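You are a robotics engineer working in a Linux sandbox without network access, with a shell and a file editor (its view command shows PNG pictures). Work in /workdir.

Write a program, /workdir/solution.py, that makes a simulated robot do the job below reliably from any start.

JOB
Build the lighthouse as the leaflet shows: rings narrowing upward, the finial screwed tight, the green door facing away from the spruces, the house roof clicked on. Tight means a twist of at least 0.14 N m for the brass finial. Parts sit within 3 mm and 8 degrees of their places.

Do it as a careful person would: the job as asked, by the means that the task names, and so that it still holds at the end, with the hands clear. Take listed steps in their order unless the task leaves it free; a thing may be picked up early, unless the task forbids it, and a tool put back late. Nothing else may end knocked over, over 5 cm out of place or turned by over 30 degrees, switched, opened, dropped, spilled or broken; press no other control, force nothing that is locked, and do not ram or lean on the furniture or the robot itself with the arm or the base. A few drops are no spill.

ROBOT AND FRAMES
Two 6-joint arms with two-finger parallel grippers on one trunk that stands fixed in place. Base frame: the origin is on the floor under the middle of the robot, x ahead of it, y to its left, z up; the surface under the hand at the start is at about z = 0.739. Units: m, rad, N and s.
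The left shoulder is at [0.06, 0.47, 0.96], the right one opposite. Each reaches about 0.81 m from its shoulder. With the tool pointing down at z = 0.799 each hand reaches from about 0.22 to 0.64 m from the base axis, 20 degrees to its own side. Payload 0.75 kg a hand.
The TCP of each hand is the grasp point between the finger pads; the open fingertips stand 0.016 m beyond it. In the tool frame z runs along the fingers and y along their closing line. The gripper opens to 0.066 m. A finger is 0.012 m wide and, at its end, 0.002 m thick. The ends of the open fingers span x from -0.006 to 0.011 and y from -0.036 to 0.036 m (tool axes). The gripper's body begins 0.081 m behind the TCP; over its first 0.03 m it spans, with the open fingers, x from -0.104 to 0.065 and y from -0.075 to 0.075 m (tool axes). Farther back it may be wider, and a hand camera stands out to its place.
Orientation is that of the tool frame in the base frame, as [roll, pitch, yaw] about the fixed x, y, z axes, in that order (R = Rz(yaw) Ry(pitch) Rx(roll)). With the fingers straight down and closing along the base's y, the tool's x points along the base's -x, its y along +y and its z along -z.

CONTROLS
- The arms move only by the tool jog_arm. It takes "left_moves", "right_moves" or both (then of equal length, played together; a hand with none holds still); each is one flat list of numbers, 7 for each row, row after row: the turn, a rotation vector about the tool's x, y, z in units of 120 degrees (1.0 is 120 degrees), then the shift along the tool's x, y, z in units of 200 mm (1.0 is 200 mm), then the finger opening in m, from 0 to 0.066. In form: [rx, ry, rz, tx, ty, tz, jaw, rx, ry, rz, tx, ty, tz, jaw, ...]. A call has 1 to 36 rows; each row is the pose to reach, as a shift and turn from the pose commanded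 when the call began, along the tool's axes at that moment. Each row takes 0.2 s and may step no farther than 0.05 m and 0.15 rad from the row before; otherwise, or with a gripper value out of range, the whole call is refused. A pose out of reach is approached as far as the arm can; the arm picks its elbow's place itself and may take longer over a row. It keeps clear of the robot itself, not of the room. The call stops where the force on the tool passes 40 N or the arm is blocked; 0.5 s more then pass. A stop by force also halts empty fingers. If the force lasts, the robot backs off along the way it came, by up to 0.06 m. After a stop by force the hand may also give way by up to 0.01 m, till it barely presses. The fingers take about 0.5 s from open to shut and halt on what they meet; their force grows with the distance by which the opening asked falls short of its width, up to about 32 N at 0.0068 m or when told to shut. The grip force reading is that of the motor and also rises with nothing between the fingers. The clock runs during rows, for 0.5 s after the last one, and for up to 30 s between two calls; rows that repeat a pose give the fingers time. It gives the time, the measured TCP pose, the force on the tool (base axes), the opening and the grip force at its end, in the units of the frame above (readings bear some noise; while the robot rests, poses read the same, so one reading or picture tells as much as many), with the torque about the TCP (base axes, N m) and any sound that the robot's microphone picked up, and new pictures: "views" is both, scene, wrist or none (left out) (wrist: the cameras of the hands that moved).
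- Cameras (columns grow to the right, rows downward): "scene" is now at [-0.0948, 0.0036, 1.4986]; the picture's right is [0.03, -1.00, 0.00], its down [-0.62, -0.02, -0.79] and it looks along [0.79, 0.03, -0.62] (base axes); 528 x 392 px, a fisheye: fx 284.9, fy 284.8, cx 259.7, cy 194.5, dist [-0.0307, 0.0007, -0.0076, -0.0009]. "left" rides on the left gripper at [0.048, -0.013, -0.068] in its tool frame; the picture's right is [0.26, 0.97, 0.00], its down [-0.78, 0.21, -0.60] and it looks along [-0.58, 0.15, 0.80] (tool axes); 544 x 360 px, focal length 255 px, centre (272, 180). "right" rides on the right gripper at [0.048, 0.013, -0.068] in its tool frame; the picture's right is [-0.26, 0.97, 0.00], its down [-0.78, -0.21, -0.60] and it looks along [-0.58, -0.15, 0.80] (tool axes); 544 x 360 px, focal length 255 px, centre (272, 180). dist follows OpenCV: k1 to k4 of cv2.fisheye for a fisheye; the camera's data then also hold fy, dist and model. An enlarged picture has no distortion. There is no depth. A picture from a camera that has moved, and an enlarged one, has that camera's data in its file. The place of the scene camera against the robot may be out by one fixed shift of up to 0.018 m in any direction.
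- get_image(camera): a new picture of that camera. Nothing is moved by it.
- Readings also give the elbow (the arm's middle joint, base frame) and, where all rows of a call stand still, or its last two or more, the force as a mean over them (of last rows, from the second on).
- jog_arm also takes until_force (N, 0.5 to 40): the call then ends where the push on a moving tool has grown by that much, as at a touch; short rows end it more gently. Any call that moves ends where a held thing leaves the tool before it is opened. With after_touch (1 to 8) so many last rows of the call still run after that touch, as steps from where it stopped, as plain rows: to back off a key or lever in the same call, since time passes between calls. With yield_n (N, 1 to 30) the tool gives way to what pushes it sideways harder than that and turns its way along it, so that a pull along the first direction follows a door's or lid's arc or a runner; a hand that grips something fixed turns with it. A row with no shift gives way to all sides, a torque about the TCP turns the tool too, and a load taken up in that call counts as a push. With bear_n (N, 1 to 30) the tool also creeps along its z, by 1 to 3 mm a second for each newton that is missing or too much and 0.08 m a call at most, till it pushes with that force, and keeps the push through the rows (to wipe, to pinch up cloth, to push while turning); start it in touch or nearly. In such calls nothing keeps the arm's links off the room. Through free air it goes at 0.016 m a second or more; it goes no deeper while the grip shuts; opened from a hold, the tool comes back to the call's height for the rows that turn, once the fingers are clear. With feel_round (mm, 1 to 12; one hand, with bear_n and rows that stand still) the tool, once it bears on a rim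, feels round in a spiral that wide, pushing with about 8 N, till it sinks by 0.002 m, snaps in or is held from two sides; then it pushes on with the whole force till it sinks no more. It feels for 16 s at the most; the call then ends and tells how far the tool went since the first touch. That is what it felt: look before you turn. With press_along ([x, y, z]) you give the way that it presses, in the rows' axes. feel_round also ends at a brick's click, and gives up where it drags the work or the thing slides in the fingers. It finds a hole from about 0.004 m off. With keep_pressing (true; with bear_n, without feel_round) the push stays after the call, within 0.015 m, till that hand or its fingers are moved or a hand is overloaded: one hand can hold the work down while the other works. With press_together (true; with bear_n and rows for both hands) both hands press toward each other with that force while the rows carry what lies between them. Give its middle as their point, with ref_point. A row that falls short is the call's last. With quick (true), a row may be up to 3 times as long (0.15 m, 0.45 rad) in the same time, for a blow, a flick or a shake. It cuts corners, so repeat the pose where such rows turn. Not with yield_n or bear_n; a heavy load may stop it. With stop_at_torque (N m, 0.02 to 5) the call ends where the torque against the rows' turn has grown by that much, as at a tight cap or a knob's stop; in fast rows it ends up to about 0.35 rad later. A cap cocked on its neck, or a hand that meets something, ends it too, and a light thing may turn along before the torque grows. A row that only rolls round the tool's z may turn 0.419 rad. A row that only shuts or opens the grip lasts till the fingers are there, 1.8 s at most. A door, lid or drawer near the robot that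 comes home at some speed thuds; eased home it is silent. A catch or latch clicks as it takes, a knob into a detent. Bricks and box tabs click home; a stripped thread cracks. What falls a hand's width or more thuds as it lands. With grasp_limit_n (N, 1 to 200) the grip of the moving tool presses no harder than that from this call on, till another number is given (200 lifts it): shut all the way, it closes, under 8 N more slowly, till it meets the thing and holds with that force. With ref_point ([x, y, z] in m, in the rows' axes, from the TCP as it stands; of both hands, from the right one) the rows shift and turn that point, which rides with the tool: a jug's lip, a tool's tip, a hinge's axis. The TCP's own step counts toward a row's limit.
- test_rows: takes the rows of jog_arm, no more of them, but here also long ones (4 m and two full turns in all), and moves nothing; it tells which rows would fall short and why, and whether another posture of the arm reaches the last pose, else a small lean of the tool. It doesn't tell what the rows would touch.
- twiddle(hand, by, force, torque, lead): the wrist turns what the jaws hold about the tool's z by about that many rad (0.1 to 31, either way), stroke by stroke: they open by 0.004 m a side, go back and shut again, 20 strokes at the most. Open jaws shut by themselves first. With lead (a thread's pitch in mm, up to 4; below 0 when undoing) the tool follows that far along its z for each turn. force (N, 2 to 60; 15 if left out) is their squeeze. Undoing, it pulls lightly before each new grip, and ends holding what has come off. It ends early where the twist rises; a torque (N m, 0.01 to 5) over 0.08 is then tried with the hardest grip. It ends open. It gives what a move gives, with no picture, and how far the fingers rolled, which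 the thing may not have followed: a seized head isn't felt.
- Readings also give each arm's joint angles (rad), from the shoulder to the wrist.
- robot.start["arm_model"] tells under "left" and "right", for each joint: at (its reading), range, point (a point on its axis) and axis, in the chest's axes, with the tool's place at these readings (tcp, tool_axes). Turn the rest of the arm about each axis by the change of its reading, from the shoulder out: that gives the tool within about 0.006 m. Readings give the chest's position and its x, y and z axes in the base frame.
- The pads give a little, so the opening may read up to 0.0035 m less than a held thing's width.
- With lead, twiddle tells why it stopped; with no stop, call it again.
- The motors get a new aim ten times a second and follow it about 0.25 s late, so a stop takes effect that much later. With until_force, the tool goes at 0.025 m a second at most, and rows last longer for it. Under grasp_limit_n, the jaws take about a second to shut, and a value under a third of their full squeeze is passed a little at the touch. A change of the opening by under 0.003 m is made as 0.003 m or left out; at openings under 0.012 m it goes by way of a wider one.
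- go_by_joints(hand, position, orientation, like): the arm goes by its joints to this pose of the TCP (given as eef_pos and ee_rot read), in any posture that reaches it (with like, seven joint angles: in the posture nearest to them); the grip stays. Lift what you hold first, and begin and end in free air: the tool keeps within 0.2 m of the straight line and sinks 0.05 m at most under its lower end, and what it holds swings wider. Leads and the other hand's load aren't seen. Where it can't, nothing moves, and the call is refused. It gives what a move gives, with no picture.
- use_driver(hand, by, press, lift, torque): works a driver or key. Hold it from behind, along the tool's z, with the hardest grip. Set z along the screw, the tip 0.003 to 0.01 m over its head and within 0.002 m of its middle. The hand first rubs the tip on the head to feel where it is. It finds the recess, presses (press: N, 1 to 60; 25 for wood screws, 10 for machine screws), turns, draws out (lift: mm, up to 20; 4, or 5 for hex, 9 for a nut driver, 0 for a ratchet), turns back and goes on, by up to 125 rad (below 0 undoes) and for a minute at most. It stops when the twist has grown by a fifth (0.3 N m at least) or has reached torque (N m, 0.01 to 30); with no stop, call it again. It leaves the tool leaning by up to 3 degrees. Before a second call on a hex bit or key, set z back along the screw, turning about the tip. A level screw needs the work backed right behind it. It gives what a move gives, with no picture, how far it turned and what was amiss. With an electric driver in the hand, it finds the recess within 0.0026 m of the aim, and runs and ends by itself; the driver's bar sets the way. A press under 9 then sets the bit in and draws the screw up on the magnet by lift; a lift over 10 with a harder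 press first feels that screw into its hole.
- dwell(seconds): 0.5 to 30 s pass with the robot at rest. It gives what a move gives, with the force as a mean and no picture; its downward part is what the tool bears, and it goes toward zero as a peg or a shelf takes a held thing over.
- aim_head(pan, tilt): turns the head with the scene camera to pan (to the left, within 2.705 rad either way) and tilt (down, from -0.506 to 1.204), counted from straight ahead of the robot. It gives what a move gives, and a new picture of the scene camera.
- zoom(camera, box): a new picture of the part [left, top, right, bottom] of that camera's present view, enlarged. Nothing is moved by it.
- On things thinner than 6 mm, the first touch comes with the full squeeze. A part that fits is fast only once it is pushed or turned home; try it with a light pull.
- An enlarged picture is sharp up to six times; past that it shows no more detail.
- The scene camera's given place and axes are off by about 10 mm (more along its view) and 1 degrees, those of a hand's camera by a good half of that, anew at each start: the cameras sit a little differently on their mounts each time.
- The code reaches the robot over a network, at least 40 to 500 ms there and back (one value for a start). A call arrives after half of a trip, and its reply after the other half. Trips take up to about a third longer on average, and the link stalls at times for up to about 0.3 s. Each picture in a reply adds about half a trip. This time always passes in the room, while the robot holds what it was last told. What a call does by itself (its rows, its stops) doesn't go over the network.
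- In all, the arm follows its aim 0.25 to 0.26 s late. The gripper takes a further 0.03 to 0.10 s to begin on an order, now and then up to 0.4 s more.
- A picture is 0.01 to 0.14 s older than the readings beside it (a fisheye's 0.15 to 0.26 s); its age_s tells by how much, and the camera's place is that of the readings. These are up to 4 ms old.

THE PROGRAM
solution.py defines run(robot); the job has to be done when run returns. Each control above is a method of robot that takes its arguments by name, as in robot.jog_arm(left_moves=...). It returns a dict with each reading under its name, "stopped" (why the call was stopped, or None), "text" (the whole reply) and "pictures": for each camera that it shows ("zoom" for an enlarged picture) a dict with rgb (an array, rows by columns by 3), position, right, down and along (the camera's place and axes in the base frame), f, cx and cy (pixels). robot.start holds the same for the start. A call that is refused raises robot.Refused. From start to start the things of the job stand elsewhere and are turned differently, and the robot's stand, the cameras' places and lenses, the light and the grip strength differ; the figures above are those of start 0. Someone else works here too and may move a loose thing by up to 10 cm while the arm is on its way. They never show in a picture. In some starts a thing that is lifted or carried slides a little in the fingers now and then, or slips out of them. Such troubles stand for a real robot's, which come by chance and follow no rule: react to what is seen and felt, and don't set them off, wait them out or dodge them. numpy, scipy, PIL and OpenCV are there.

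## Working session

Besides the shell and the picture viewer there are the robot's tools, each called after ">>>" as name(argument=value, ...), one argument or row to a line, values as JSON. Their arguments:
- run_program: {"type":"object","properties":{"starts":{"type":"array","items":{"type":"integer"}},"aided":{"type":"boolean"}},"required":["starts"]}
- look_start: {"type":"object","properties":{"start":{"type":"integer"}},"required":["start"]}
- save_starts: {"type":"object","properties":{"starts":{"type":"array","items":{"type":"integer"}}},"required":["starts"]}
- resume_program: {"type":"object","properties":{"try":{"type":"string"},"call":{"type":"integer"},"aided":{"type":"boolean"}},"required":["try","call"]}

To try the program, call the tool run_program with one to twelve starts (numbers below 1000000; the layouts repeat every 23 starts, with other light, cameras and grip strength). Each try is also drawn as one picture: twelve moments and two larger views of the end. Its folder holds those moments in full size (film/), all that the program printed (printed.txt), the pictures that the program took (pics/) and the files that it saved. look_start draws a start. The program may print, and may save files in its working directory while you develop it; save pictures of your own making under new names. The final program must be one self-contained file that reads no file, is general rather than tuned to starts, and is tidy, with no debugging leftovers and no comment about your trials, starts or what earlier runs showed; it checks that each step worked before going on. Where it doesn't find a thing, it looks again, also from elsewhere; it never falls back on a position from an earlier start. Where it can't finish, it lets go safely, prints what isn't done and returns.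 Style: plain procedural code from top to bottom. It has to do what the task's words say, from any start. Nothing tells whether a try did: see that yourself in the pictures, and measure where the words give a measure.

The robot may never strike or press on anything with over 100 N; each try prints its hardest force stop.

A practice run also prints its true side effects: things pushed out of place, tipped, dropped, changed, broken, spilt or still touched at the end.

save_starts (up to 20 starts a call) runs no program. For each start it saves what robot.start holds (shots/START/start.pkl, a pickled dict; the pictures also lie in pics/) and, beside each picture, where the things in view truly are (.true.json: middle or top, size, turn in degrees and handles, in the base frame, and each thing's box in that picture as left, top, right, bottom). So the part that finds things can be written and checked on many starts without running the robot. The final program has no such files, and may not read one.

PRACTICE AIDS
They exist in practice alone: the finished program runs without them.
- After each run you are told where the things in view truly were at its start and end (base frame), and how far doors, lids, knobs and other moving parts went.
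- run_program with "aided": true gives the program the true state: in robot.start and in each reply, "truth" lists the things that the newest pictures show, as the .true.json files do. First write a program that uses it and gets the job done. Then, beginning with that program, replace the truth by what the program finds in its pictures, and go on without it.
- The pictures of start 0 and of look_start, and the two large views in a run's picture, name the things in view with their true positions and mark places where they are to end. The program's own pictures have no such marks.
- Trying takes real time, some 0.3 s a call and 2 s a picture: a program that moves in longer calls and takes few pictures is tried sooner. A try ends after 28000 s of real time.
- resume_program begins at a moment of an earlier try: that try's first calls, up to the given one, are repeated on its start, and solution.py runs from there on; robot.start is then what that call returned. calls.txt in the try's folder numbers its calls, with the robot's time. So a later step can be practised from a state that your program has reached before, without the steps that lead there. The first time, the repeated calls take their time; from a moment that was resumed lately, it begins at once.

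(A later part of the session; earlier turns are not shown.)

```bash
cd /workdir && cat src/70_handle.py
```

```text
# ---------------------------------------------------------------- taking parts and putting them down


def locate(w, part):
    """Looks for a part that is not where it was, from the head and then from the hands."""
    watch_ledge(w)
    pic = scene_picture(w)
    review(w, pic)
    find_parts(w, pic, part)
    for arm in w.arms.values():
        for x, y in ((0.62, 0.08), (0.68, 0.25), (0.65, 0.45), (0.4, 0.45), (0.4, 0.15)):
            if part.T is None:
                options = view_poses(w, obstacles(w), arm, np.array([x, y * SIDE[arm.hand], w.table]), 0.27, 0.03)
                for q in sorted(options, key=lambda q: (links(arm.hand, q)[0] @ arm.mount)[2, 2])[:1]:
                    travel(w, arm, q)
                    find_parts(w, hand_picture(w, arm), part)
        park(w, arm)
    if part.T is None:
        raise Mishap('it is nowhere to be seen')


def inspect(w, arm, part):
    """Corrects the pose of a part by a picture from the hand; if that fails again where the head clearly sees it, the head is trusted."""
    found = refine(w, part, [*part.seen, hand_picture(w, arm)], part.T)
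    if found.support > (0.28 if sits(part, found.T, part.T, 4 * MM, 10 * DEG) else 0.5):
        part.T = found.T
    elif not misses(part, part.T):
        part.missed.append(part.T)
        part.T = None
        raise Mishap('it is not where it was')


def opening(w, room, hand, T, least):
    """How far to open the fingers with the tool at T: wider than the least, as far as there is room."""
    q = joints_for(hand, way_in(T, 0)[:4])
    gaps = np.minimum(least + np.array([16, 12, 8, 4, 0]) * MM, WIDE)
    return max(gaps, key=lambda gap: min(clearance(w, room, hand, q, gap).min(), (gap - least) / 2 + 4 * MM))


def take(w, part):
    """Picks a part up in the way that suits its next station; returns the arm and that station."""
    for looks in range(3):
        chain = plan(w, part)[1]
        if not chain:
            part.missed.append(part.T)
            part.T = None
            raise Mishap('no grasp leads to its place')
        choice, start, stop = chain[0]
        hand, k, T = leg_of(part, start, choice)
        arm, before = w.arms[hand], joints_for(hand, shifted(T, -0.05 * T[:3, 2]))
        looked = looks == 2 or looks and np.abs(before - arm.q).max() < 0.3
        park(w, w.arms[HANDS[hand == 'left']])
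        arm.jaw = opening(w, obstacles(w, part), hand, T, part.openings[k]) if looked else WIDE
        travel(w, arm, before)
        if looked:
            break
        inspect(w, arm, part)
    reach_in(w, arm, T)
    part.T, part.seen, arm.release = None, [], part.openings[k]
    grip(w, arm, 0.0)
    if abs(arm.gap + 1.5 * MM - part.widths[k]) > 5 * MM:
        raise Mishap('the grasp missed')
    hold(arm, part, inv(part.grasps[k]))
    onward(w, arm, [0.015 * Z], 0.003)
    onward(w, arm, [(start.rise - 0.015) * Z], 0.008)
    return arm, stop


def reach_in(w, arm, T):
    """Moves the open fingers, ever more slowly, along their length to T."""
    for back, step in ((0.025, 0.008), (0.012, 0.005), (0.005, 0.003), (0, 0.003), (0, 0.003), (0, 0.003)):
        if norm((arm.tcp - T)[:3, 3]) > 2 * MM:
            move(w, arm, shifted(T, -back * T[:3, 2]), step)


def hold(arm, part, H):
    arm.held, arm.load = H, np.pad(apply(H, part.shell[::8]), ((0, 0), (0, 1)))


def let_go(w, arm, least):
    """Opens the fingers and draws them back."""
    relax(w, arm)
    arm.held, arm.load = None, NO_LOAD
    grip(w, arm, opening(w, obstacles(w), arm.hand, arm.tcp, least))
    move(w, arm, shifted(arm.tcp, -0.05 * arm.tcp[:3, 2]), 0.005)


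def look_in_hand(w, arm, part, pic):
    """Corrects how the hand holds a part, which may have slid or swung between the fingers."""
    def tried(H):
        sight = dict(pic=pic, mesh=part.mesh, others=others, place=lambda x: C @ pose(turn(x[3:]), x[:3]) @ H)
        x = fit([sight], [3 * MM, MM, 3 * MM, 0.03, 0.1, 0.03], (20, 12, 8, 5, 3))[0]
        score = (sight['hit'] - 0.3).sum() * sight['line']['spacing']
        return SimpleNamespace(score=score, support=sight['support'], H=arm.mount @ sight['place'](x), sights=[sight])

    C, others = inv(arm.mount), screens(w, pic, part, arm.tcp @ arm.held)
    found = tried(arm.held)
    if found.support < 0.75:
        swung = best_of(tried(arm.mount @ slide(pic, part.mesh, C @ pose(about(1, swing)) @ arm.held, 8 * MM, 8 * MM, others, 8)[1])
                        for swing in np.linspace(-0.75, 0.75, 7))
        found = swung if swung.score > 1.15 * found.score + 10 else found
    if found.support > 0.3:
        R = shortest_turn(arm.held[:3, 2], found.H[:3, 2]) @ arm.held[:3, :3] if part.round else found.H[:3, :3]
        hold(arm, part, pose(R, found.H[:3, 3]))
    return found


def look_at_seat(w, arm, part, pic, seat):
    """The small shift and turn by which the place of seat seems to differ, to this hand in this posture, from where it is known to be."""
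    def seeming(x):
        return nudged(pose(p=arm.tcp[:3, 3]), x) @ pose(p=-arm.tcp[:3, 3])

    C = inv(pic['camera'])
    marks = [(MAST, w.ledge)] * seat.on_rod + [(base.mesh, base.T) for base in [seat.base] if base and base.done]
    things = [(part.mesh, arm.tcp @ arm.held), *((other.mesh, other.T) for other in w.parts if other.done)]
    sights = [dict(pic=pic, mesh=mesh, others=[*pic['screens'], *((other, C @ U) for other, U in things if other is not mesh)],
                   place=lambda x, T=T, k=k: C @ seeming(x) @ level_nudge(T, x[3 + 3 * k:] * (k > 0)))
              for k, (mesh, T) in enumerate([*marks, (LEDGE, w.ledge)])]
    x = fit(sights, [1.5 * MM] * 3 + [0.008] * 3 + [0.7 * MM, 0.7 * MM, 0.005] * len(marks), (14, 8, 5, 3))[0]
    if np.concatenate([[1] * 10, *(s['hit'] for s in sights)]).mean() < 0.3:
        raise Mishap('the ledge is not where it was')
    return SimpleNamespace(change=seeming(x), sights=sights)


def find_stop(w, arm, part, stop):
    """The station, as planned if it can be, and the turn there that suit the way in which the part is really held."""
    def stations():
        if stop:
            yield station(w, held, stop.T, stop.rise, seat=stop.seat)
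            yield from goals_for(w, held)
        yield from sorted(rests_for(w, held), key=lambda rest: rest.costs[choice].min() + 9 * bool(rest.seat))

    held = SimpleNamespace(**{**vars(part), 'grasps': inv(arm.held)[None], 'openings': [arm.release]})
    room, choice = obstacles(w), HANDS.index(arm.hand)
    for option in stations():
        check(w, room, held, option, choice)
        if np.isfinite(option.costs[choice].min()):
            return option, part.turns[option.costs[choice].argmin()]
    raise Mishap('it cannot be put down as it is held')


def give_of(arm):
    """How far (m) the tool gives way to each newton from below."""
    return jacobian(arm.hand, arm.q)[:, 2] ** 2 @ GIVE


def lower(w, arm, floor, push, stride=2.0):
    """Lowers the tool, by about stride newtons at a time, until it is at the level floor or pushes that hard."""
    for _ in range(20):
        held_back = arm.tcp[2, 3] - links(arm.hand, arm.aim)[0][2, 3] - 1.5 * MM
        if arm.tcp[2, 3] < floor or max(arm.force[2] - arm.friction, 0.6 * held_back / give_of(arm)) > push or w.clicked:
            break
        onward(w, arm, [-np.clip(stride * give_of(arm), 1.5 * MM, 2 * stride * MM) * Z])
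    return arm.tcp[2, 3] < floor


def approach(w, arm, T, heights):
    """Comes down to just above T with all joints running one way, and notes the force that friction alone shows."""
    for height in heights:
        move(w, arm, shifted(T, height * MM * Z), 0.003)
    arm.friction = min(arm.force[2], 1.5 + 3 * MM / give_of(arm))


def enter(w, arm, T, tries, shallow):
    """Seeks the socket whose rim the held part would touch with the tool at T; tells whether the part has sunk in.

    Each try comes down a little farther in or out and, if it meets the rim, sweeps from side to side.
    """
    outward, sideways = about(2, arm.q[0]).T[:2] * MM
    floor = T[2, 3] - 3.2 * MM
    for k, offset in enumerate(tries):
        approach(w, arm, shifted(T, offset * outward + np.sin(2 * k) * sideways), (6, 2.5) if k else (12, 6, 2.5))
        if not lower(w, arm, floor + (k == 0) * 1.5 * MM, 1.5):
            onward(w, arm, np.outer([6, -12, 9, -3], sideways), 1.5 * MM)
        if lower(w, arm, floor, 3) or shallow and is_caught(w, arm):
            return True
        move(w, arm, shifted(T, 0.012 * Z))
    return False


def is_caught(w, arm):
    """Whether the held part, with the push taken off, stays put when the hand tugs it to either side."""
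    sideways, places = about(2, arm.q[0])[:, 1], []
    relax(w, arm)
    for shift in (5, -10, 5):
        onward(w, arm, [shift * MM * sideways], 0.003)
        places.append(arm.tcp[:3, 3] @ sideways)
    return np.ptp(places) < 4 * MM


def put(w, arm, part, stop):
    """Brings the held part to a station, or to any rest, and sets it down or into its socket."""
    w.clicked = False
    stop, spin = find_stop(w, arm, part, stop)
    travel(w, arm, withdrawn(arm.hand, joints_for(arm.hand, shifted(stop.T @ spin @ inv(arm.held), stop.rise * Z)), 0.04, 0.03))
    for tries in ((0, 0.8, -0.8), (0, 1.5, -1.5, 0.5), (-0.5, 2.3, -2.3, 1, -1, 3.2, -3.2), (0, 1, -1)):
        pic = hand_picture(w, arm)
        look_in_hand(w, arm, part, pic)
        if stop.seat:
            look_at_seat(w, arm, part, pic, stop.seat)
        stop, spin = find_stop(w, arm, part, stop)
        travel(w, arm, joints_for(arm.hand, shifted(stop.T @ spin @ inv(arm.held), stop.rise * Z)))
        if insert(w, arm, part, stop, spin, tries) if stop.seat else set_down(w, arm, stop.T @ spin @ inv(arm.held)):
            break
        onward(w, arm, [(stop.T[2, 3] + stop.rise - (arm.tcp @ arm.held)[2, 3]) * Z], 0.004)
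    else:
        raise Mishap('it does not go in')
    let_go(w, arm, arm.release)
    part.T = (goal_of(w, stop.seat) if stop.seat else stop.T) @ spin
    return stop


def set_down(w, arm, T):
    approach(w, arm, T, (12, 4))
    lower(w, arm, T[2, 3] - MM, 1.5)
    return True


def insert(w, arm, part, stop, spin, tries):
    """Puts the held part into its socket or on the rod; tells whether it is in."""
    pic = hand_picture(w, arm)
    look_in_hand(w, arm, part, pic)
    goal = look_at_seat(w, arm, part, pic, stop.seat).change @ goal_of(w, stop.seat) @ spin
    home, rim = (goal @ pose(p=height * Z) @ inv(arm.held) for height in (0, part.socket))
    if not enter(w, arm, rim, tries, part.name == 'finial'):
        return False
    if part.name == 'finial':
        lower(w, arm, rim[2, 3] - 7 * MM, 2)
        return True
    if part.on_rod:
        if not lower(w, arm, rim[2, 3] - 8 * MM, 5):
            return False
        grip(w, arm, 0.0, 8)
        way = goal[:3, 2] * ((home + stop.T - goal_of(w, part) - links(arm.hand, arm.aim)[0])[2, 3] + 2 * MM)
        onward(w, arm, [way], 0.006)
        return True
    if part.name == 'roof':
        lower(w, arm, home[2, 3] - 7 * MM, 29, 4)
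        part.fast = w.clicked
        return part.fast
    lower(w, arm, home[2, 3] - 4 * MM, 5, 4)
    look_in_hand(w, arm, part, hand_picture(w, arm))
    return sits(part, arm.tcp @ arm.held, goal, 7 * MM, 12 * DEG)


def sits(part, T, goal, within=3 * MM, askew=None):
    """Whether a part at T is at goal."""
    off = inv(goal) @ T
    angle = angle_between(off[:3, 2], Z) if part.round else min(norm(turn_vector(off @ spin)) for spin in part.turns)
    return norm(apply(off, part.middle) - part.middle) < within and angle < (askew or (4 if len(part.turns) == 1 else 7) * DEG)


def confirm(w, arm, part):
    """Checks with two cameras that a part sits in its place."""
    close = hand_picture(w, arm)
    park(w, arm)
    watch_ledge(w)
    pics = [close, scene_picture(w, apply(part.T, part.middle))]
    found = best_of(fit_part(w, part, pics, T, 0.06, 5 * MM, aside=0.2 * MM + 0.003 * part.seat[2]) for T in (lookalikes(part, part.T) if not part.round else [part.T]))
    part.done = part.fast and max(s['support'] for s in found.sights) > 0.55 and sits(part, found.T, goal_of(w, part))
    part.T = found.T if part.done else None
    return found
```

```bash
cd /workdir && cat src/10_geometry.py src/22_kit.py src/25_colour.py src/52_parts.py src/89_world.py
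```

```text
import itertools
from types import SimpleNamespace

import cv2
import numpy as np
from scipy.spatial import ConvexHull, cKDTree
from scipy.spatial.transform import Rotation
from scipy.stats import siegelslopes

# ---------------------------------------------------------------- poses

X, Y, Z = np.eye(3)
MM = 1e-3
DEG = np.pi / 180
norm = np.linalg.norm
inv = np.linalg.inv
CUBE_TURNS = Rotation.create_group('O').as_matrix()


def turn(vector):
    """Rotation matrix of a rotation vector."""
    return cv2.Rodrigues(np.asarray(vector, float))[0]


def turn_vector(R):
    """Rotation vector of a rotation matrix or pose."""
    v = np.array([R[2, 1] - R[1, 2], R[0, 2] - R[2, 0], R[1, 0] - R[0, 1]]) / 2
    if norm(v) < 1e-3 and np.trace(R[:3, :3]) > 0:
        return v
    return cv2.Rodrigues(np.ascontiguousarray(R[:3, :3]))[0].ravel()


def pose(R=np.eye(3), p=(0, 0, 0)):
    T = np.zeros(np.broadcast_shapes(np.shape(R)[:-2], np.shape(p)[:-1]) + (4, 4))
    T[..., :3, :3], T[..., :3, 3], T[..., 3, 3] = R, p, 1
    return T


def apply(T, points):
    return np.asarray(points) @ T[:3, :3].T + T[:3, 3]


def shifted(T, by):
    return pose(T[..., :3, :3], T[..., :3, 3] + by)


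def nudged(T, x):
    """T shifted by x[:3] and turned about its own origin by x[3:6], along the outer axes."""
    return pose(turn(x[3:6]) @ T[:3, :3], T[:3, 3] + x[:3])


def difference(T, U):
    """The nudge that takes U to T."""
    return np.append((T - U)[:3, 3], turn_vector(T @ inv(U)))


def level_nudge(T, x):
    """T shifted along the table by x[:2] and turned about the vertical by x[2]."""
    return nudged(T, np.array([x[0], x[1], 0, 0, 0, x[2]]))


def scaled(T, s):
    return T * [s, s, s, 1]


def unit(v):
    return v / np.maximum(norm(v, axis=-1, keepdims=True), 1e-12)


def angle_between(a, b):
    return np.arccos(np.clip(unit(a) @ unit(b), -1, 1))


def shortest_turn(a, b):
    """The smallest rotation that takes direction a to direction b."""
    return turn(unit(np.cross(a, b) + 1e-9 * X) * angle_between(a, b))


# ---------------------------------------------------------------- the kit, in mm at full size

USUAL_SIZE = 0.96
DECK, ROD_STEP, ROD_TOP, POCKET_DEPTH, MAT_THICKNESS = 22.6, 216.6, 227, 5, 18
ROD, BELL_HOLE, HOUSE_POCKET, SHED_POCKET = (-79, 31.4), (-63, -56.6), (11, -26.6), (87, -38.6)
SPRUCE_HOLES = [(11, 59.4), (59, 57.4), (99, 23.4)]


def ledge_mesh():
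    corners = [(-125.3, 57.6), (-128.7, -33.2), (-93.1, -82.4), (18.5, -88.4), (111.4, -74.7), (128.8, -17.4),
               (123.1, 51.2), (74.9, 87.4), (-70.4, 89.5)]
    levels = [(0, 0, 3.8), (1, 0, 3.8), (1, 0, DECK - 2.5), (1, 1.75, DECK), (0, 0, DECK)]
    slab = loft([np.insert(k * rounded(corners, 20, inset), 2, z, 1) for k, inset, z in levels], [SHADE, SHADE, STONE, STONE])
    holes = [lathe([(0, DECK), (8.5, DECK), (6.5, DECK - 1), (0, DECK - 1)], [STONE, STONE, DARK], at, 16)
             for at in [BELL_HOLE, *SPRUCE_HOLES]]
    floor = DECK - POCKET_DEPTH
    pockets = [block([(0, 0, DECK), (l + 2, w + 2, DECK), (l, w, DECK - 1), (l, w, floor), (0, 0, floor)],
                     [STONE, STONE, SHADE, SHADE], at) for l, w, at in ((57.6, 41.4, HOUSE_POCKET), (31.8, 25.5, SHED_POCKET))]
    return join(slab, MAST, *map(dent, holes + pockets))


def mat_mesh():
    mesh = block([(0, 0, 0), (260, 250, 0), (260, 250, MAT_THICKNESS), (0, 0, MAT_THICKNESS)], [DARK, DARK, MAT])
    return showing(mesh, mesh['V'][mesh['edges'], 2].min(1) > 0)


def leaflet_mesh(a, b):
    """The leaflet on its stand, leaning back from the line between a and b."""
    back = unit(np.cross(b - a, Z))
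    ring = np.array([0 * Z, 280 * Z + 150 * back, 170 * back])
    return loft([end / MM + ring * k + ring.mean(0) * (1 - k) for end, k in ((a, 0), (a, 1), (b, 1), (b, 0))], SHADE)


def fingers_mesh(gap):
    sections = [(-66, -25, 30, 6.3, 28), (-57, -25, 32, 6.3, 28), (-42.6, -21.1, 20.7, 5.1, 26.3), (16, -1.3, 8.9, 0, 0.5)]
    rings = np.array([[(a, inner, z), (b, inner, z), (b, outer, z), (a, outer, z)] for z, a, b, inner, outer in sections])
    rings = np.array([rings[0] * 0 + rings[0].mean(0), *rings, rings[0] * 0 + rings[-1].mean(0)]) + Y * gap / 2 / MM
    mesh = join(loft(rings, DARK), loft(rings[:, ::-1] * [1, -1, 1], DARK))
    return {**mesh, 'sharp': mesh['sharp'] & False}


def house_mesh():
    walls = block([(0, 0, 0.3), (56, 40, 0.3), (56, 40, 35.8), (30.8, 18.6, 35.8), (30.8, 18.6, 26), (0, 0, 26)], WHITE)
    windows = [patch(side * x, y, 21, 7.7, 11, DARK) for side in (-1, 1) for x, y in ((16, -20.1), (12, 20.1))]
    return join(walls, patch(0, -20.1, 14, 10.8, 24, GREEN), *windows)


def shed_mesh():
    return join(block([(0, 0, 0), (30, 24, 0), (30, 24, 24), (0, 0, 24)], WHITE), patch(0, -12.5, 9.1, 5.6, 16.8, RED),
                prism([(-14, 24), (14, 24), (14, 26.7), (0, 37), (-14, 26.7)], 31, BLACK))


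def roof_mesh():
    body = prism([(-23, 0), (23, 0), (23, 7.7), (0, 23.4), (-23, 7.7)], 58, RED)
    mouth = np.array([(1, 0, 23.4), (1, 1, 19), (-1, 1, 19), (-1, 0, 23.4), (-1, -1, 19), (1, -1, 19)]) * [6.45, 6.45, 1]
    flue = loft([mouth * 0 + Z * 23.4, mouth, mouth * [1, 1, 0] + Z * 5, mouth * 0 + Z * 5], RED)
    flue['N'][:6] *= -1
    flue['sharp'] &= flue['sides'].max(1) >= 6
    return join(body, flue, block([(0, 0, -8), (30, 18, -8), (30, 18, 0), (0, 0, 0)], RED))


def window_mesh():
    bars = [lathe([(0, 2), (0.1, 2), (0.1, 26), (0, 26)], WIRE, 16.8 * about_z[:2], 3)
            for about_z in (turn(Z * k * np.pi / 4)[0] for k in range(8))]
    return join(hoop(33.8, 1.2), hoop(33.8, 26.8), *bars)


def ring_mesh(k):
    return tube([(54 - 2.8 * k, 0.3), (51.2 - 2.8 * k, 20.7)], (RED, WHITE)[k % 2])


MAST = lathe([(0, DECK), (9.8, DECK), (9.8, 211.9), (5.8, ROD_STEP), (5.8, 226), (3.8, ROD_TOP), (0, ROD_TOP)], BRASS, ROD, 24)
LEDGE = ledge_mesh()
PAD = mat_mesh()
LEDGE_RIM, PAD_RIM = (ConvexHull(mesh['V'][:, :2]).equations for mesh in (LEDGE, PAD))
RINGS = [f'{size} {colour} ring' for size in ('large', 'medium', 'small') for colour in ('red', 'white')]
MESHES = {
    'bell post': lathe([(0, 0), (4.2, 0), (6.2, 1), (6.2, 12), (16, 12), (16, 31.6), (9, 35), (5.2, 35), (5.2, 41.5), (21.6, 41.5),
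                        (15.7, 45.7), (12.5, 55.3), (5.7, 59.4), (0, 59.4)], [WOOD] * 3 + [WHITE] * 4 + [BLACK] + [BRASS] * 5, n=24),
    'spruce': lathe([(0, 0), (4.4, 0), (6.2, 1), (6.2, 12), (11, 12), (11, 19.2), (28, 19.2), (28, 29.3), (18.6, 39.3), (23, 39.3),
                     (22.2, 45.3), (13.2, 55.2), (16, 55.2), (1.8, 73.6), (0, 73.6)], [WOOD] * 3 + [BARK] * 2 + [GREEN] * 9, n=24),
    'shed': shed_mesh(),
    'house': house_mesh(),
    'roof': roof_mesh(),
    'chimney': block([(0, 0, 0), (11.7, 11.7, 0), (11.7, 11.7, 34), (7.1, 7.1, 34), (0, 0, 34)], [BRICK] * 3 + [SHADE]),
    'plinth': tube([(58, 0.5), (55.5, 11.7)], GREY),
    **{name: ring_mesh(k) for k, name in enumerate(RINGS)},
    'gallery': join(tube([(51.4, 0), (53, 8)], [BLACK, DARK] * 2), hoop(51, 13.4), hoop(51, 18.4)),
    'lens': tube([(24.4, 0.3), (26, 6), (26, 18), (24.4, 23.7)], AMBER),
    'window': window_mesh(),
    'dome': creased(tube([(42, 0.3), (42, 8), (19.1, 19.8)], RED), 8),
    'finial': lathe([(0, 9), (7, 9), (7, 0), (22, 0), (22, 11), (7.5, 12.9), (11.6, 14.8), (13.8, 18.6), (11.9, 22.1), (6.9, 24.6),
                     (0, 25.5)], [SHEEN] * 4 + [BRASS] * 6),
}
BLURRED = {**MESHES, 'gallery': lathe([(0, 0), (53, 0), (53, 19.5), (0, 19.5)], [BLACK, DARK, BLACK])}


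# ---------------------------------------------------------------- the parts, in the leaflet's order

ROUND = 24
PEGGED = ('bell post', 'spruce', 'roof')
HOUSE_FOOT = DECK - POCKET_DEPTH
# Name, place on the ledge, height there, depth of its socket, turns that leave it as it was,
# and grips (closing axis, width, height, reluctance).
STEPS = [
    ('bell post', BELL_HOLE, DECK - 12, 12, ROUND, [(Y, 16, 23, 0), (Y, 18, 45, 3)]),
    *[('spruce', hole, DECK - 12, 12, ROUND, [(Y, 28, 25, 0), (Y, 22.6, 42, 1.5), (Y, 15, 57, 4)]) for hole in SPRUCE_HOLES],
    ('shed', SHED_POCKET, HOUSE_FOOT, POCKET_DEPTH, 1, [(X, 30.5, 17, 0), (Y, 28, 25, 1), (Z, 37, 18.5, 2)]),
    ('house', HOUSE_POCKET, HOUSE_FOOT, POCKET_DEPTH, 1, [(Y, 40, 20, 0), (X, 56, 20, 0), (Z, 36, 18, 2)]),
    ('roof', HOUSE_POCKET, HOUSE_FOOT + 36, 8, 2, [(X, 58, 9, 0), (Y, 46, 4, 1)]),
    ('chimney', HOUSE_POCKET, HOUSE_FOOT + 43.3, 16, 4, [(Y, 11.7, 26, 0), (Y, 11.7, 14, 1)]),
    ('plinth', ROD, DECK, 0, ROUND, [(Y, 57, 6, 0)]),
    *[(name, ROD, DECK + 12 + 21 * k, 0, ROUND, [(Y, 53 - 2.8 * k, 10, 0)]) for k, name in enumerate(RINGS)],
    ('gallery', ROD, DECK + 138, 0, ROUND, [(Y, 53, 6, 0)]),
    ('lens', ROD, DECK + 146, 0, ROUND, [(Y, 26, 14, 0), (Z, 24, 12, 2)]),
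    ('window', ROD, DECK + 146, 24, ROUND, [(Y, 34, 17, 0)]),
    ('dome', ROD, DECK + 174, 0, ROUND, [(Y, 42, 4, 0)]),
    ('finial', ROD, DECK + 194, 10, ROUND, [(Y, 22, 5.5, 0), (Y, 13.6, 18.6, 3)]),
]


def faces_of(V, is_round):
    """The directions that point down when corners V, given from their centre of weight, rest firmly on a table."""
    normals = ConvexHull(V).equations[:, :3]
    if is_round:
        normals = np.outer(norm(normals[:, :2], axis=1), X) + normals * Z
    tipped = about(2, np.arange(8) * np.pi / 4) @ unit(Z + 0.5 * X)
    faces = []
    for n in sorted(normals, key=lambda n: (V @ n).max()):
        if all(n @ face < 0.98 for face in faces) and (V @ shortest_turn(Z, n) @ tipped.T).max(0).min() > (V @ n).max() - 0.3 * MM:
            faces.append(n)
    return faces


def new_part(step, size):
    name, at, height, socket, turns, grips = step
    mesh, blurred = (dict(meshes[name], V=meshes[name]['V'] * size) for meshes in (MESHES, BLURRED))
    a, b, c = mesh['V'][mesh['F']].transpose(1, 0, 2)
    area = norm(np.cross(b - a, c - a), axis=1)
    middle = area @ (a + b + c) / 3 / area.sum() * Z
    grasps, widths, costs = grasps_of(grips, size)
    openings = np.minimum(np.ptp(mesh['V'] @ grasps[:, :3, 1].T, axis=0) + 0.012, WIDE)
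    return SimpleNamespace(
        name=name, mesh=mesh, blurred=blurred, middle=middle, radius=norm(mesh['V'] - middle, axis=1).max(),
        paints=np.flatnonzero(np.bincount(mesh['paint'], area * ~np.isin(mesh['paint'], (SHEEN, DARK))) > 0.25 * area.sum()),
        shell=shell(mesh['V'], 2 * MM), faces=faces_of(mesh['V'] - middle, turns == ROUND), round=turns == ROUND,
        seat=np.array([*at, height]) * MM * size, socket=(socket or ROD_STEP - height) * MM * size, on_rod=at == ROD,
        turns=pose(about(2, np.arange(turns) * 2 * np.pi / turns)), grasps=grasps, widths=widths, openings=openings, costs=costs,
        T=None, seen=[], missed=[], base=None, fast=name not in ('roof', 'finial'), done=False)


def new_kit(size):
    parts = [new_part(step, size) for step in STEPS]
    for below, part in zip(parts, parts[1:]):
        if (below.seat[:2] == part.seat[:2]).all():
            part.base = below
    return parts


# ---------------------------------------------------------------- colours

# For each paint, the ranges of log(red/green), log(blue/green) and log(brightness/128).
PAINT = np.float32([ranges for _, ranges in sorted({
    RED: [(0.62, 2.6), (-1.5, 0.15), (-1.1, 0.9)],
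    GREEN: [(-2.6, -0.65), (-1.0, -0.38), (-0.8, 0.8)],
    BRASS: [(0.03, 0.42), (-3.0, -0.5), (-1.1, 0.6)],
    AMBER: [(0.03, 0.42), (-3.4, -0.3), (-0.3, 0.9)],
    BRICK: [(0.3, 0.68), (-1.2, -0.23), (-1.0, 0.6)],
    WOOD: [(0.05, 0.35), (-0.9, -0.18), (-1.0, 0.6)],
    BARK: [(0.25, 0.75), (-1.0, -0.2), (-1.4, 0.1)],
    WHITE: [(-0.07, 0.05), (-0.07, 0.04), (-0.25, 0.9)],
    GREY: [(-0.11, 0.0), (-0.01, 0.08), (-0.9, 0.45)],
    BLACK: [(-0.15, 0.06), (-0.06, 0.09), (-3.0, -0.15)],
    STONE: [(0.0, 0.1), (-0.11, -0.02), (0.1, 0.8)],
    SHADE: [(-0.12, 0.2), (-0.2, 0.12), (-1.3, 0.0)],
    MAT: [(-0.45, -0.19), (-0.24, -0.05), (-0.4, 0.5)],
    SHEEN: [(-0.4, 0.6), (-3.0, -0.3), (-3.0, 0.7)],
    DARK: [(-1.2, 0.6), (-0.6, 0.7), (-3.0, -0.55)],
    WIRE: [(-1.2, 0.6), (-0.6, 0.7), (-3.0, -0.3)],
}.items())])
STONE_COLOUR = np.array([205, 195, 182])


def tone(rgb):
    r, g, b = np.moveaxis(np.log(rgb + np.float32(8)), -1, 0)
    return r - g, b - g, np.maximum(np.maximum(r, g), b) - np.float32(np.log(136))


def likeness(tones, paint):
    """From 0 to 1, how well tones go with a paint; where they are very bright, a sheen may make it paler."""
    pale = np.clip(1.4 - 1.6 * tones[2], 0.5, 1)
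    low, high = PAINT[paint, :, 0], PAINT[paint, :, 1]
    red, blue, light = (t - np.clip(t, np.minimum(low[..., k], low[..., k] * pale), np.maximum(high[..., k], high[..., k] * pale))
                        for k, t in enumerate(tones))
    d = (red ** 2 + blue ** 2) / (0.03 + 0.02 * np.exp(-1.5 * tones[2])) ** 2 + (light / 0.2) ** 2
    return 1 / (1 + d * np.sqrt(d))


def prepare(picture, gain=1):
    """A picture made ready for fitting, with the camera's pose as the robot gives it."""
    u, _, v = np.linalg.svd(np.column_stack([picture['right'], picture['down'], picture['along']]))
    return dict(rgb=cv2.GaussianBlur(picture['rgb'] * np.float32(gain) * np.ones(3, np.float32), (0, 0), 0.6), f=picture['f'],
                centre=np.array([picture['cx'], picture['cy']]) - 0.5, given=pose(u @ v, picture['position']))


# ---------------------------------------------------------------- finding the parts


def slabs(w):
    """Pose, outline and height of the ledge and the mats."""
    return [(w.ledge, LEDGE_RIM, DECK * MM), *((T, PAD_RIM, MAT_THICKNESS * MM) for T in w.mats)]


def outside(rim, points):
    """How far points lie outside an outline."""
    return (points[:, :2] @ rim[:, :2].T + rim[:, 2]).max(1)


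def grounded(w, part, T, eye):
    """The poses on the line of sight from eye through T at which a part can rest, by how little they cut into things."""
    ray = apply(T, part.middle) - eye
    foot = apply(T, part.shell)[:, 2].min() - w.table
    sinks = {0, part.socket} if T[2, 2] > 0.9 and part.name in PEGGED else {0}
    options = []
    for on, sink in [(None, 0), *itertools.product(range(3), sinks)]:
        level = 0 if on is None else slabs(w)[on][2] * w.size - sink
        U = shifted(T, ray * (level - foot) / ray[2])
        cut = 0
        for k, (slab, rim, top) in enumerate(slabs(w)):
            points = apply(inv(slab) @ U, part.middle[None] if k == on else part.shell)
            beyond = outside(rim, points)
            cut = max(cut, beyond[0] if k == on else np.minimum(-beyond, top - points[:, 2]).max())
        options.append((cut, U))
    goal = goal_of(w, part)
    U = shifted(T, ray * ((goal[:2, 3] - eye[:2]) @ ray[:2] / (ray[:2] @ ray[:2]) - 1))
    if norm(apply(U, part.middle)[:2] - goal[:2, 3]) < 0.6 * part.radius and -0.02 < (U - goal)[2, 3] < entry(w, part) + 0.02:
        options = [option for option in options if not part.on_rod or norm((option[1] - goal)[:2, 3]) > 0.7 * part.radius]
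        options += [(0, shifted(U, ray * (height - (U - goal)[2, 3]) / ray[2])) for height in {0, part.socket, max((U - goal)[2, 3], 0)}]
    options.sort(key=lambda option: option[0])
    return [U for cut, U in options if cut < options[0][0] + 4 * MM]


def screens(w, pic, part, T):
    """What may hide a part near T in a picture, with poses in the camera's frame."""
    eye, C = pic['camera'][:3, 3], inv(pic['camera'])
    ray = unit(apply(T, part.middle) - eye)
    near = [(other.mesh, other.T) for other in w.parts if other is not part and other.T is not None
            and norm(np.cross(apply(other.T, other.middle) - eye, ray)) < 0.07]
    return [*pic.get('screens', []), *((mesh, C @ U) for mesh, U in [(LEDGE, w.ledge), *((PAD, mat) for mat in w.mats), *near])]


def fit_part(w, part, pics, T, tilt, height, reaches=(8, 5, 3), aside=6 * MM):
    """Fits a part to pictures, of which the last is trusted most; tilt, height and aside tell how far T may be off."""
    def moved(x):
        return nudged(T @ pose(p=part.middle), x) @ pose(p=-part.middle)

    sights = [dict(pic=pic, mesh=part.mesh, others=screens(w, pic, part, T), count=120,
                   place=lambda x, C=inv(pic['camera']), earlier=pic is not pics[-1]: C @ shifted(moved(x), earlier * x[6:]))
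              for pic in pics]
    x = fit(sights, [aside, aside, height, tilt, tilt, 0.2] + [2 * MM] * 3, reaches)[0]
    score = 0.8 * part.radius * (T[2, 2] > 0.8)
    for s in sights:
        line, (alike, area) = s['line'], filling(s['pic'], part.mesh, s['place'](x), s['others'])
        score += (s['hit'] - 0.55).sum() * line['spacing'] * line['pixel'] + (alike - 0.9) * area / (5 * MM)
        support = s['support'] * min(1, 3 * line['share']) * min(1, alike / 0.7)
    return SimpleNamespace(T=moved(x), support=support, score=score, sights=sights)


def lookalikes(part, T):
    """The poses in which the part has nearly the same outline as at T."""
    turns = [R for R in CUBE_TURNS if np.trace(R) < 2] if len(part.turns) == 1 else [about(0, np.pi)]
    return [T @ pose(R, part.middle - R @ part.middle) for R in turns]


def likeliest(expected, rivals):
    """The expected fit, unless a rival is clearly better."""
    return best_of([expected, *(rival for rival in rivals if rival.score > expected.score + 6 * MM)])


def levelled(part, T):
    """T turned onto the nearest face of the part."""
    down = -T[2, :3]
    faces = np.array([-Z, *part.faces]) @ about(2, part.round * np.arctan2(down[1], down[0])).T
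    return T @ pose(shortest_turn(faces[np.argmax(faces @ down)], down), part.middle) @ pose(p=-part.middle)


def slid(w, part, pic, T):
    """T moved a little along the table, to where it goes best with a picture."""
    U = pic['camera'] @ slide(pic, part.mesh, inv(pic['camera']) @ T, 7 * MM, 0, screens(w, pic, part, T), 8)[1]
    return on_ray(U, pic['camera'], T[2, 3])


def refine(w, part, pics, T):
    """The resting pose near T that explains the pictures best; flat on a face, unless it clearly leans."""
    eye = pics[0]['camera'][:3, 3]
    free = best_of(fit_part(w, part, pics, V, 0.15, MM) for U in grounded(w, part, T, eye) for V in (U, slid(w, part, pics[-1], U)))
    free = likeliest(free, (fit_part(w, part, pics, V, 0.15, MM) for U in lookalikes(part, free.T) for V in grounded(w, part, U, eye)))
    flat = best_of(fit_part(w, part, pics, V, 1e-4, 0.7 * MM) for U in grounded(w, part, levelled(part, free.T), eye)
                   for V in (U, slid(w, part, pics[-1], U)))
    return flat if flat.support > free.support - 0.04 and flat.score > 0.8 * free.score else free


def attitudes(part, effort):
    """Turns to try for a part: upright; then on each of its faces; then any."""
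    any_way = [about(2, spin) @ about(1, tilt) @ Z for tilt in np.arange(20, 180, 20) * DEG
               for spin in ([0] if part.round else np.arange(0, 360 / len(part.turns), 45) * DEG)]
    for down in ([-Z], [face for face in part.faces if face[2] > -0.99], any_way)[effort]:
        count = int(1 + 19 * abs(down[0])) if part.round else (24, 24, 16)[effort]
        for heading in np.arange(count if effort or part.round else count // len(part.turns)) * 2 * np.pi / count:
            yield about(2, heading) @ shortest_turn(down, -Z)


def explained(w, pic):
    """The pixels that show the fingers or known parts, and the paints of the ledge and the leaflet."""
    C = inv(pic['camera'])
    canvas = np.full(pic['rgb'].shape[:2], 255, np.uint8)
    things = [*pic.get('screens', []), *((part.mesh, C @ part.T) for part in w.parts if part.T is not None)]
    for mesh, T in sorted(things, key=lambda thing: -thing[1][2, 3]):
        paint_map(pic, mesh, T, canvas)
    shown = (canvas != 255) & (likeness(pic['tone'], np.minimum(canvas, WIRE)) + (canvas >= DARK) > 0.1)
    return shown, paint_map(pic, LEDGE, C @ w.ledge, paint_map(pic, leaflet_mesh(*w.leaflet), C))


def seeds(w, pic, paint, known, count):
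    """Points over the table where a picture shows patches of a paint that nothing known explains."""
    if paint == WIRE:
        shown = np.minimum(cv2.morphologyEx(pic['tone'][2], cv2.MORPH_BLACKHAT, np.ones((7, 7))), 0.6) * 3
    else:
        shown = likeness(pic['tone'], paint) * (1 - (known[1] == STONE) * likeness(pic['tone'], STONE))
    taken = cv2.dilate(np.uint8(known[0] | (known[1] == (SHADE if paint >= WHITE else BRASS))), np.ones((5, 5)))
    shown, points = top_view({**pic, 'rgb': np.pad((shown * (1 - taken))[3:-3, 3:-3], 3)}, w.table + 0.025)
    blob = (cv2.GaussianBlur(shown, (0, 0), 4 if paint >= WHITE else 2.2) - cv2.GaussianBlur(shown, (0, 0), 16)) * w.tabletop
    out = []
    while len(out) < count and blob.max() > 0.08:
        out.append(points.reshape(-1, 3)[blob.argmax()])
        blob[norm(points - out[-1], axis=2) < 0.024] = 0
    return out


def search(w, part, pic, seed, effort):
    """The likeliest poses of a part round a seed."""
    C, eye = inv(pic['camera']), pic['camera'][:3, 3]
    others = screens(w, pic, part, pose(p=seed))
    others = [other for other in others if hidden(apply(C, seed + 0.02 * np.array([X, -X, Y, -Y])), *other).any()]
    tries = sorted((slide(pic, part.blurred, C @ pose(R, seed - R @ part.middle), 0.01 + part.radius / 2, 0, others, 9)
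                    for R in attitudes(part, effort)), key=lambda tried: -tried[0])
    return [fit_part(w, part, [pic], T, 0.2, 2 * MM, (10, 6, 4, 3)) for score, rough in tries[:4 + effort] if score > 0.2
            for T in grounded(w, part, pic['camera'] @ rough, eye)]


def is_new(w, pic, known, part, T):
    """Whether a part at T is in its place, or a fair share of it lies outside the pixels that are known."""
    covered = sample(np.float32(known[0]), project(pic, apply(T, part.shell[None] * 0.8 + 0.2 * part.middle))).mean()
    return covered < 0.6 or sits(part, T, goal_of(w, part), 8 * MM)


def misses(part, T):
    """How often a hand has sought the part at T in vain."""
    return sum(norm(apply(T - U, part.middle)) < 0.012 for U in part.missed)


def find_parts(w, pic, wanted=None):
    """Looks in a picture for the parts whose place is unknown, for a wanted one also round its goal; the clearest are taken first."""
    pic['tone'] = tone(pic['rgb'])
    offers = []
    for effort, enough in enumerate((0.8, 0.75, 0.55)):
        missing = {part.name: part for part in w.parts if part.T is None}
        known = explained(w, pic)
        spots = {paint: seeds(w, pic, paint, known, 2 + 2 * sum(paint in part.paints for part in w.parts if part.T is None))
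                 for paint in {paint for part in missing.values() for paint in part.paints}}
        offers += [(part.name, found) for part in missing.values() for paint in part.paints for seed in spots[paint]
                   for found in search(w, part, pic, seed, effort)]
        if wanted and wanted.T is None:
            offers += [(wanted.name, found) for height in (0, wanted.socket)
                       for found in search(w, wanted, pic, apply(goal_of(w, wanted), wanted.middle + height * Z), effort)]
        for name, found in sorted(offers, key=lambda offer: -offer[1].score):
            part = next((part for part in [wanted, *w.parts] if part and part.name == name and part.T is None), None)
            if part and found.support > enough - 0.1 and found.score > 0 and is_new(w, pic, known, part, found.T):
                found = refine(w, part, [pic], found.T)
                if found.support > min(enough + 0.1 * misses(part, found.T), 0.85) and is_new(w, pic, known, part, found.T):
                    part.T, part.seen, part.found, part.effort = found.T, [pic], found, effort
                    known = explained(w, pic)


def review(w, pic):
    """Finds the mats anew if they have moved, and forgets the places of the parts that a picture from the head does not show there."""
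    C = inv(w.head)
    things = [(LEDGE, C @ w.ledge), *((part.mesh, C @ part.T) for part in w.parts if part.T is not None)]
    for k, mat in enumerate(w.mats):
        found = fit_flat(pic, PAD, mat, others=things)
        if found.score < 0.6:
            found = best_of([found, fit_mat(pic, find_mats(pic, w.ledge)[k])])
        w.mats[k] = found.T
    w.furniture = furniture(w)
    for part in w.parts:
        if part.T is not None and not (part.done and part.on_rod):
            found = fit_part(w, part, [pic], part.T, 0.02, MM, (5, 3))
            if found.support < (0.4 if part.done else 0.55) and found.sights[0]['line']['share'] > 0.5:
                part.T, part.done = None, False


# ---------------------------------------------------------------- the job


def new_world(robot):
    w = SimpleNamespace(robot=robot, arms={hand: new_arm(hand, robot.start) for hand in HANDS}, table=0.739, furniture=None, parts=[],
                        clicked=False, lens=robot.start['pictures']['scene'])
    note(w, robot.start)
    return w


def recover(w, part):
    """Gently sets down or lets go of what a hand still holds, and takes both arms out of the way."""
    for arm in w.arms.values():
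        arm.pace = PACE / 3
        for attempt in range(4):
            try:
                note(w, w.robot.dwell(seconds=0.5))
                if arm.held is not None and arm.gap > 4 * MM and attempt < 2 and not is_threaded(w, part, arm.tcp @ arm.held):
                    put(w, arm, part, None)
                elif arm.jaw == 0:
                    let_go(w, arm, arm.release)
                park(w, arm)
                break
            except (Mishap, w.robot.Refused) as trouble:
                print(f'{arm.hand} arm: {trouble}')
        arm.pace = PACE
    watch_ledge(w)


def mount(w, part):
    """Works at a part until it sits in its place."""
    for _ in range(9):
        try:
            fetch_ledge(w)
            if part.T is None:
                locate(w, part)
                part.done = part.fast and sits(part, part.T, goal_of(w, part))
            if part.done:
                break
            if part.name == 'finial' and sits(part, part.T, goal_of(w, part), 0.015, 15 * DEG):
                confirm(w, tighten(w, part), part)
            else:
                arm, stop = take(w, part)
                if put(w, arm, part, stop).seat is part and part.name != 'finial':
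                    confirm(w, arm, part)
        except (Mishap, w.robot.Refused) as trouble:
            print(f'{part.name}: {trouble}')
            recover(w, part)
        if part.done:
            break


def build(w):
    for part in w.parts:
        if not part.done and (part.base is None or part.base.done):
            mount(w, part)


def run(robot):
    w = new_world(robot)
    get_bearings(w)
    w.parts[:6] = hardest_first(w, w.parts[:6])
    build(w)
```

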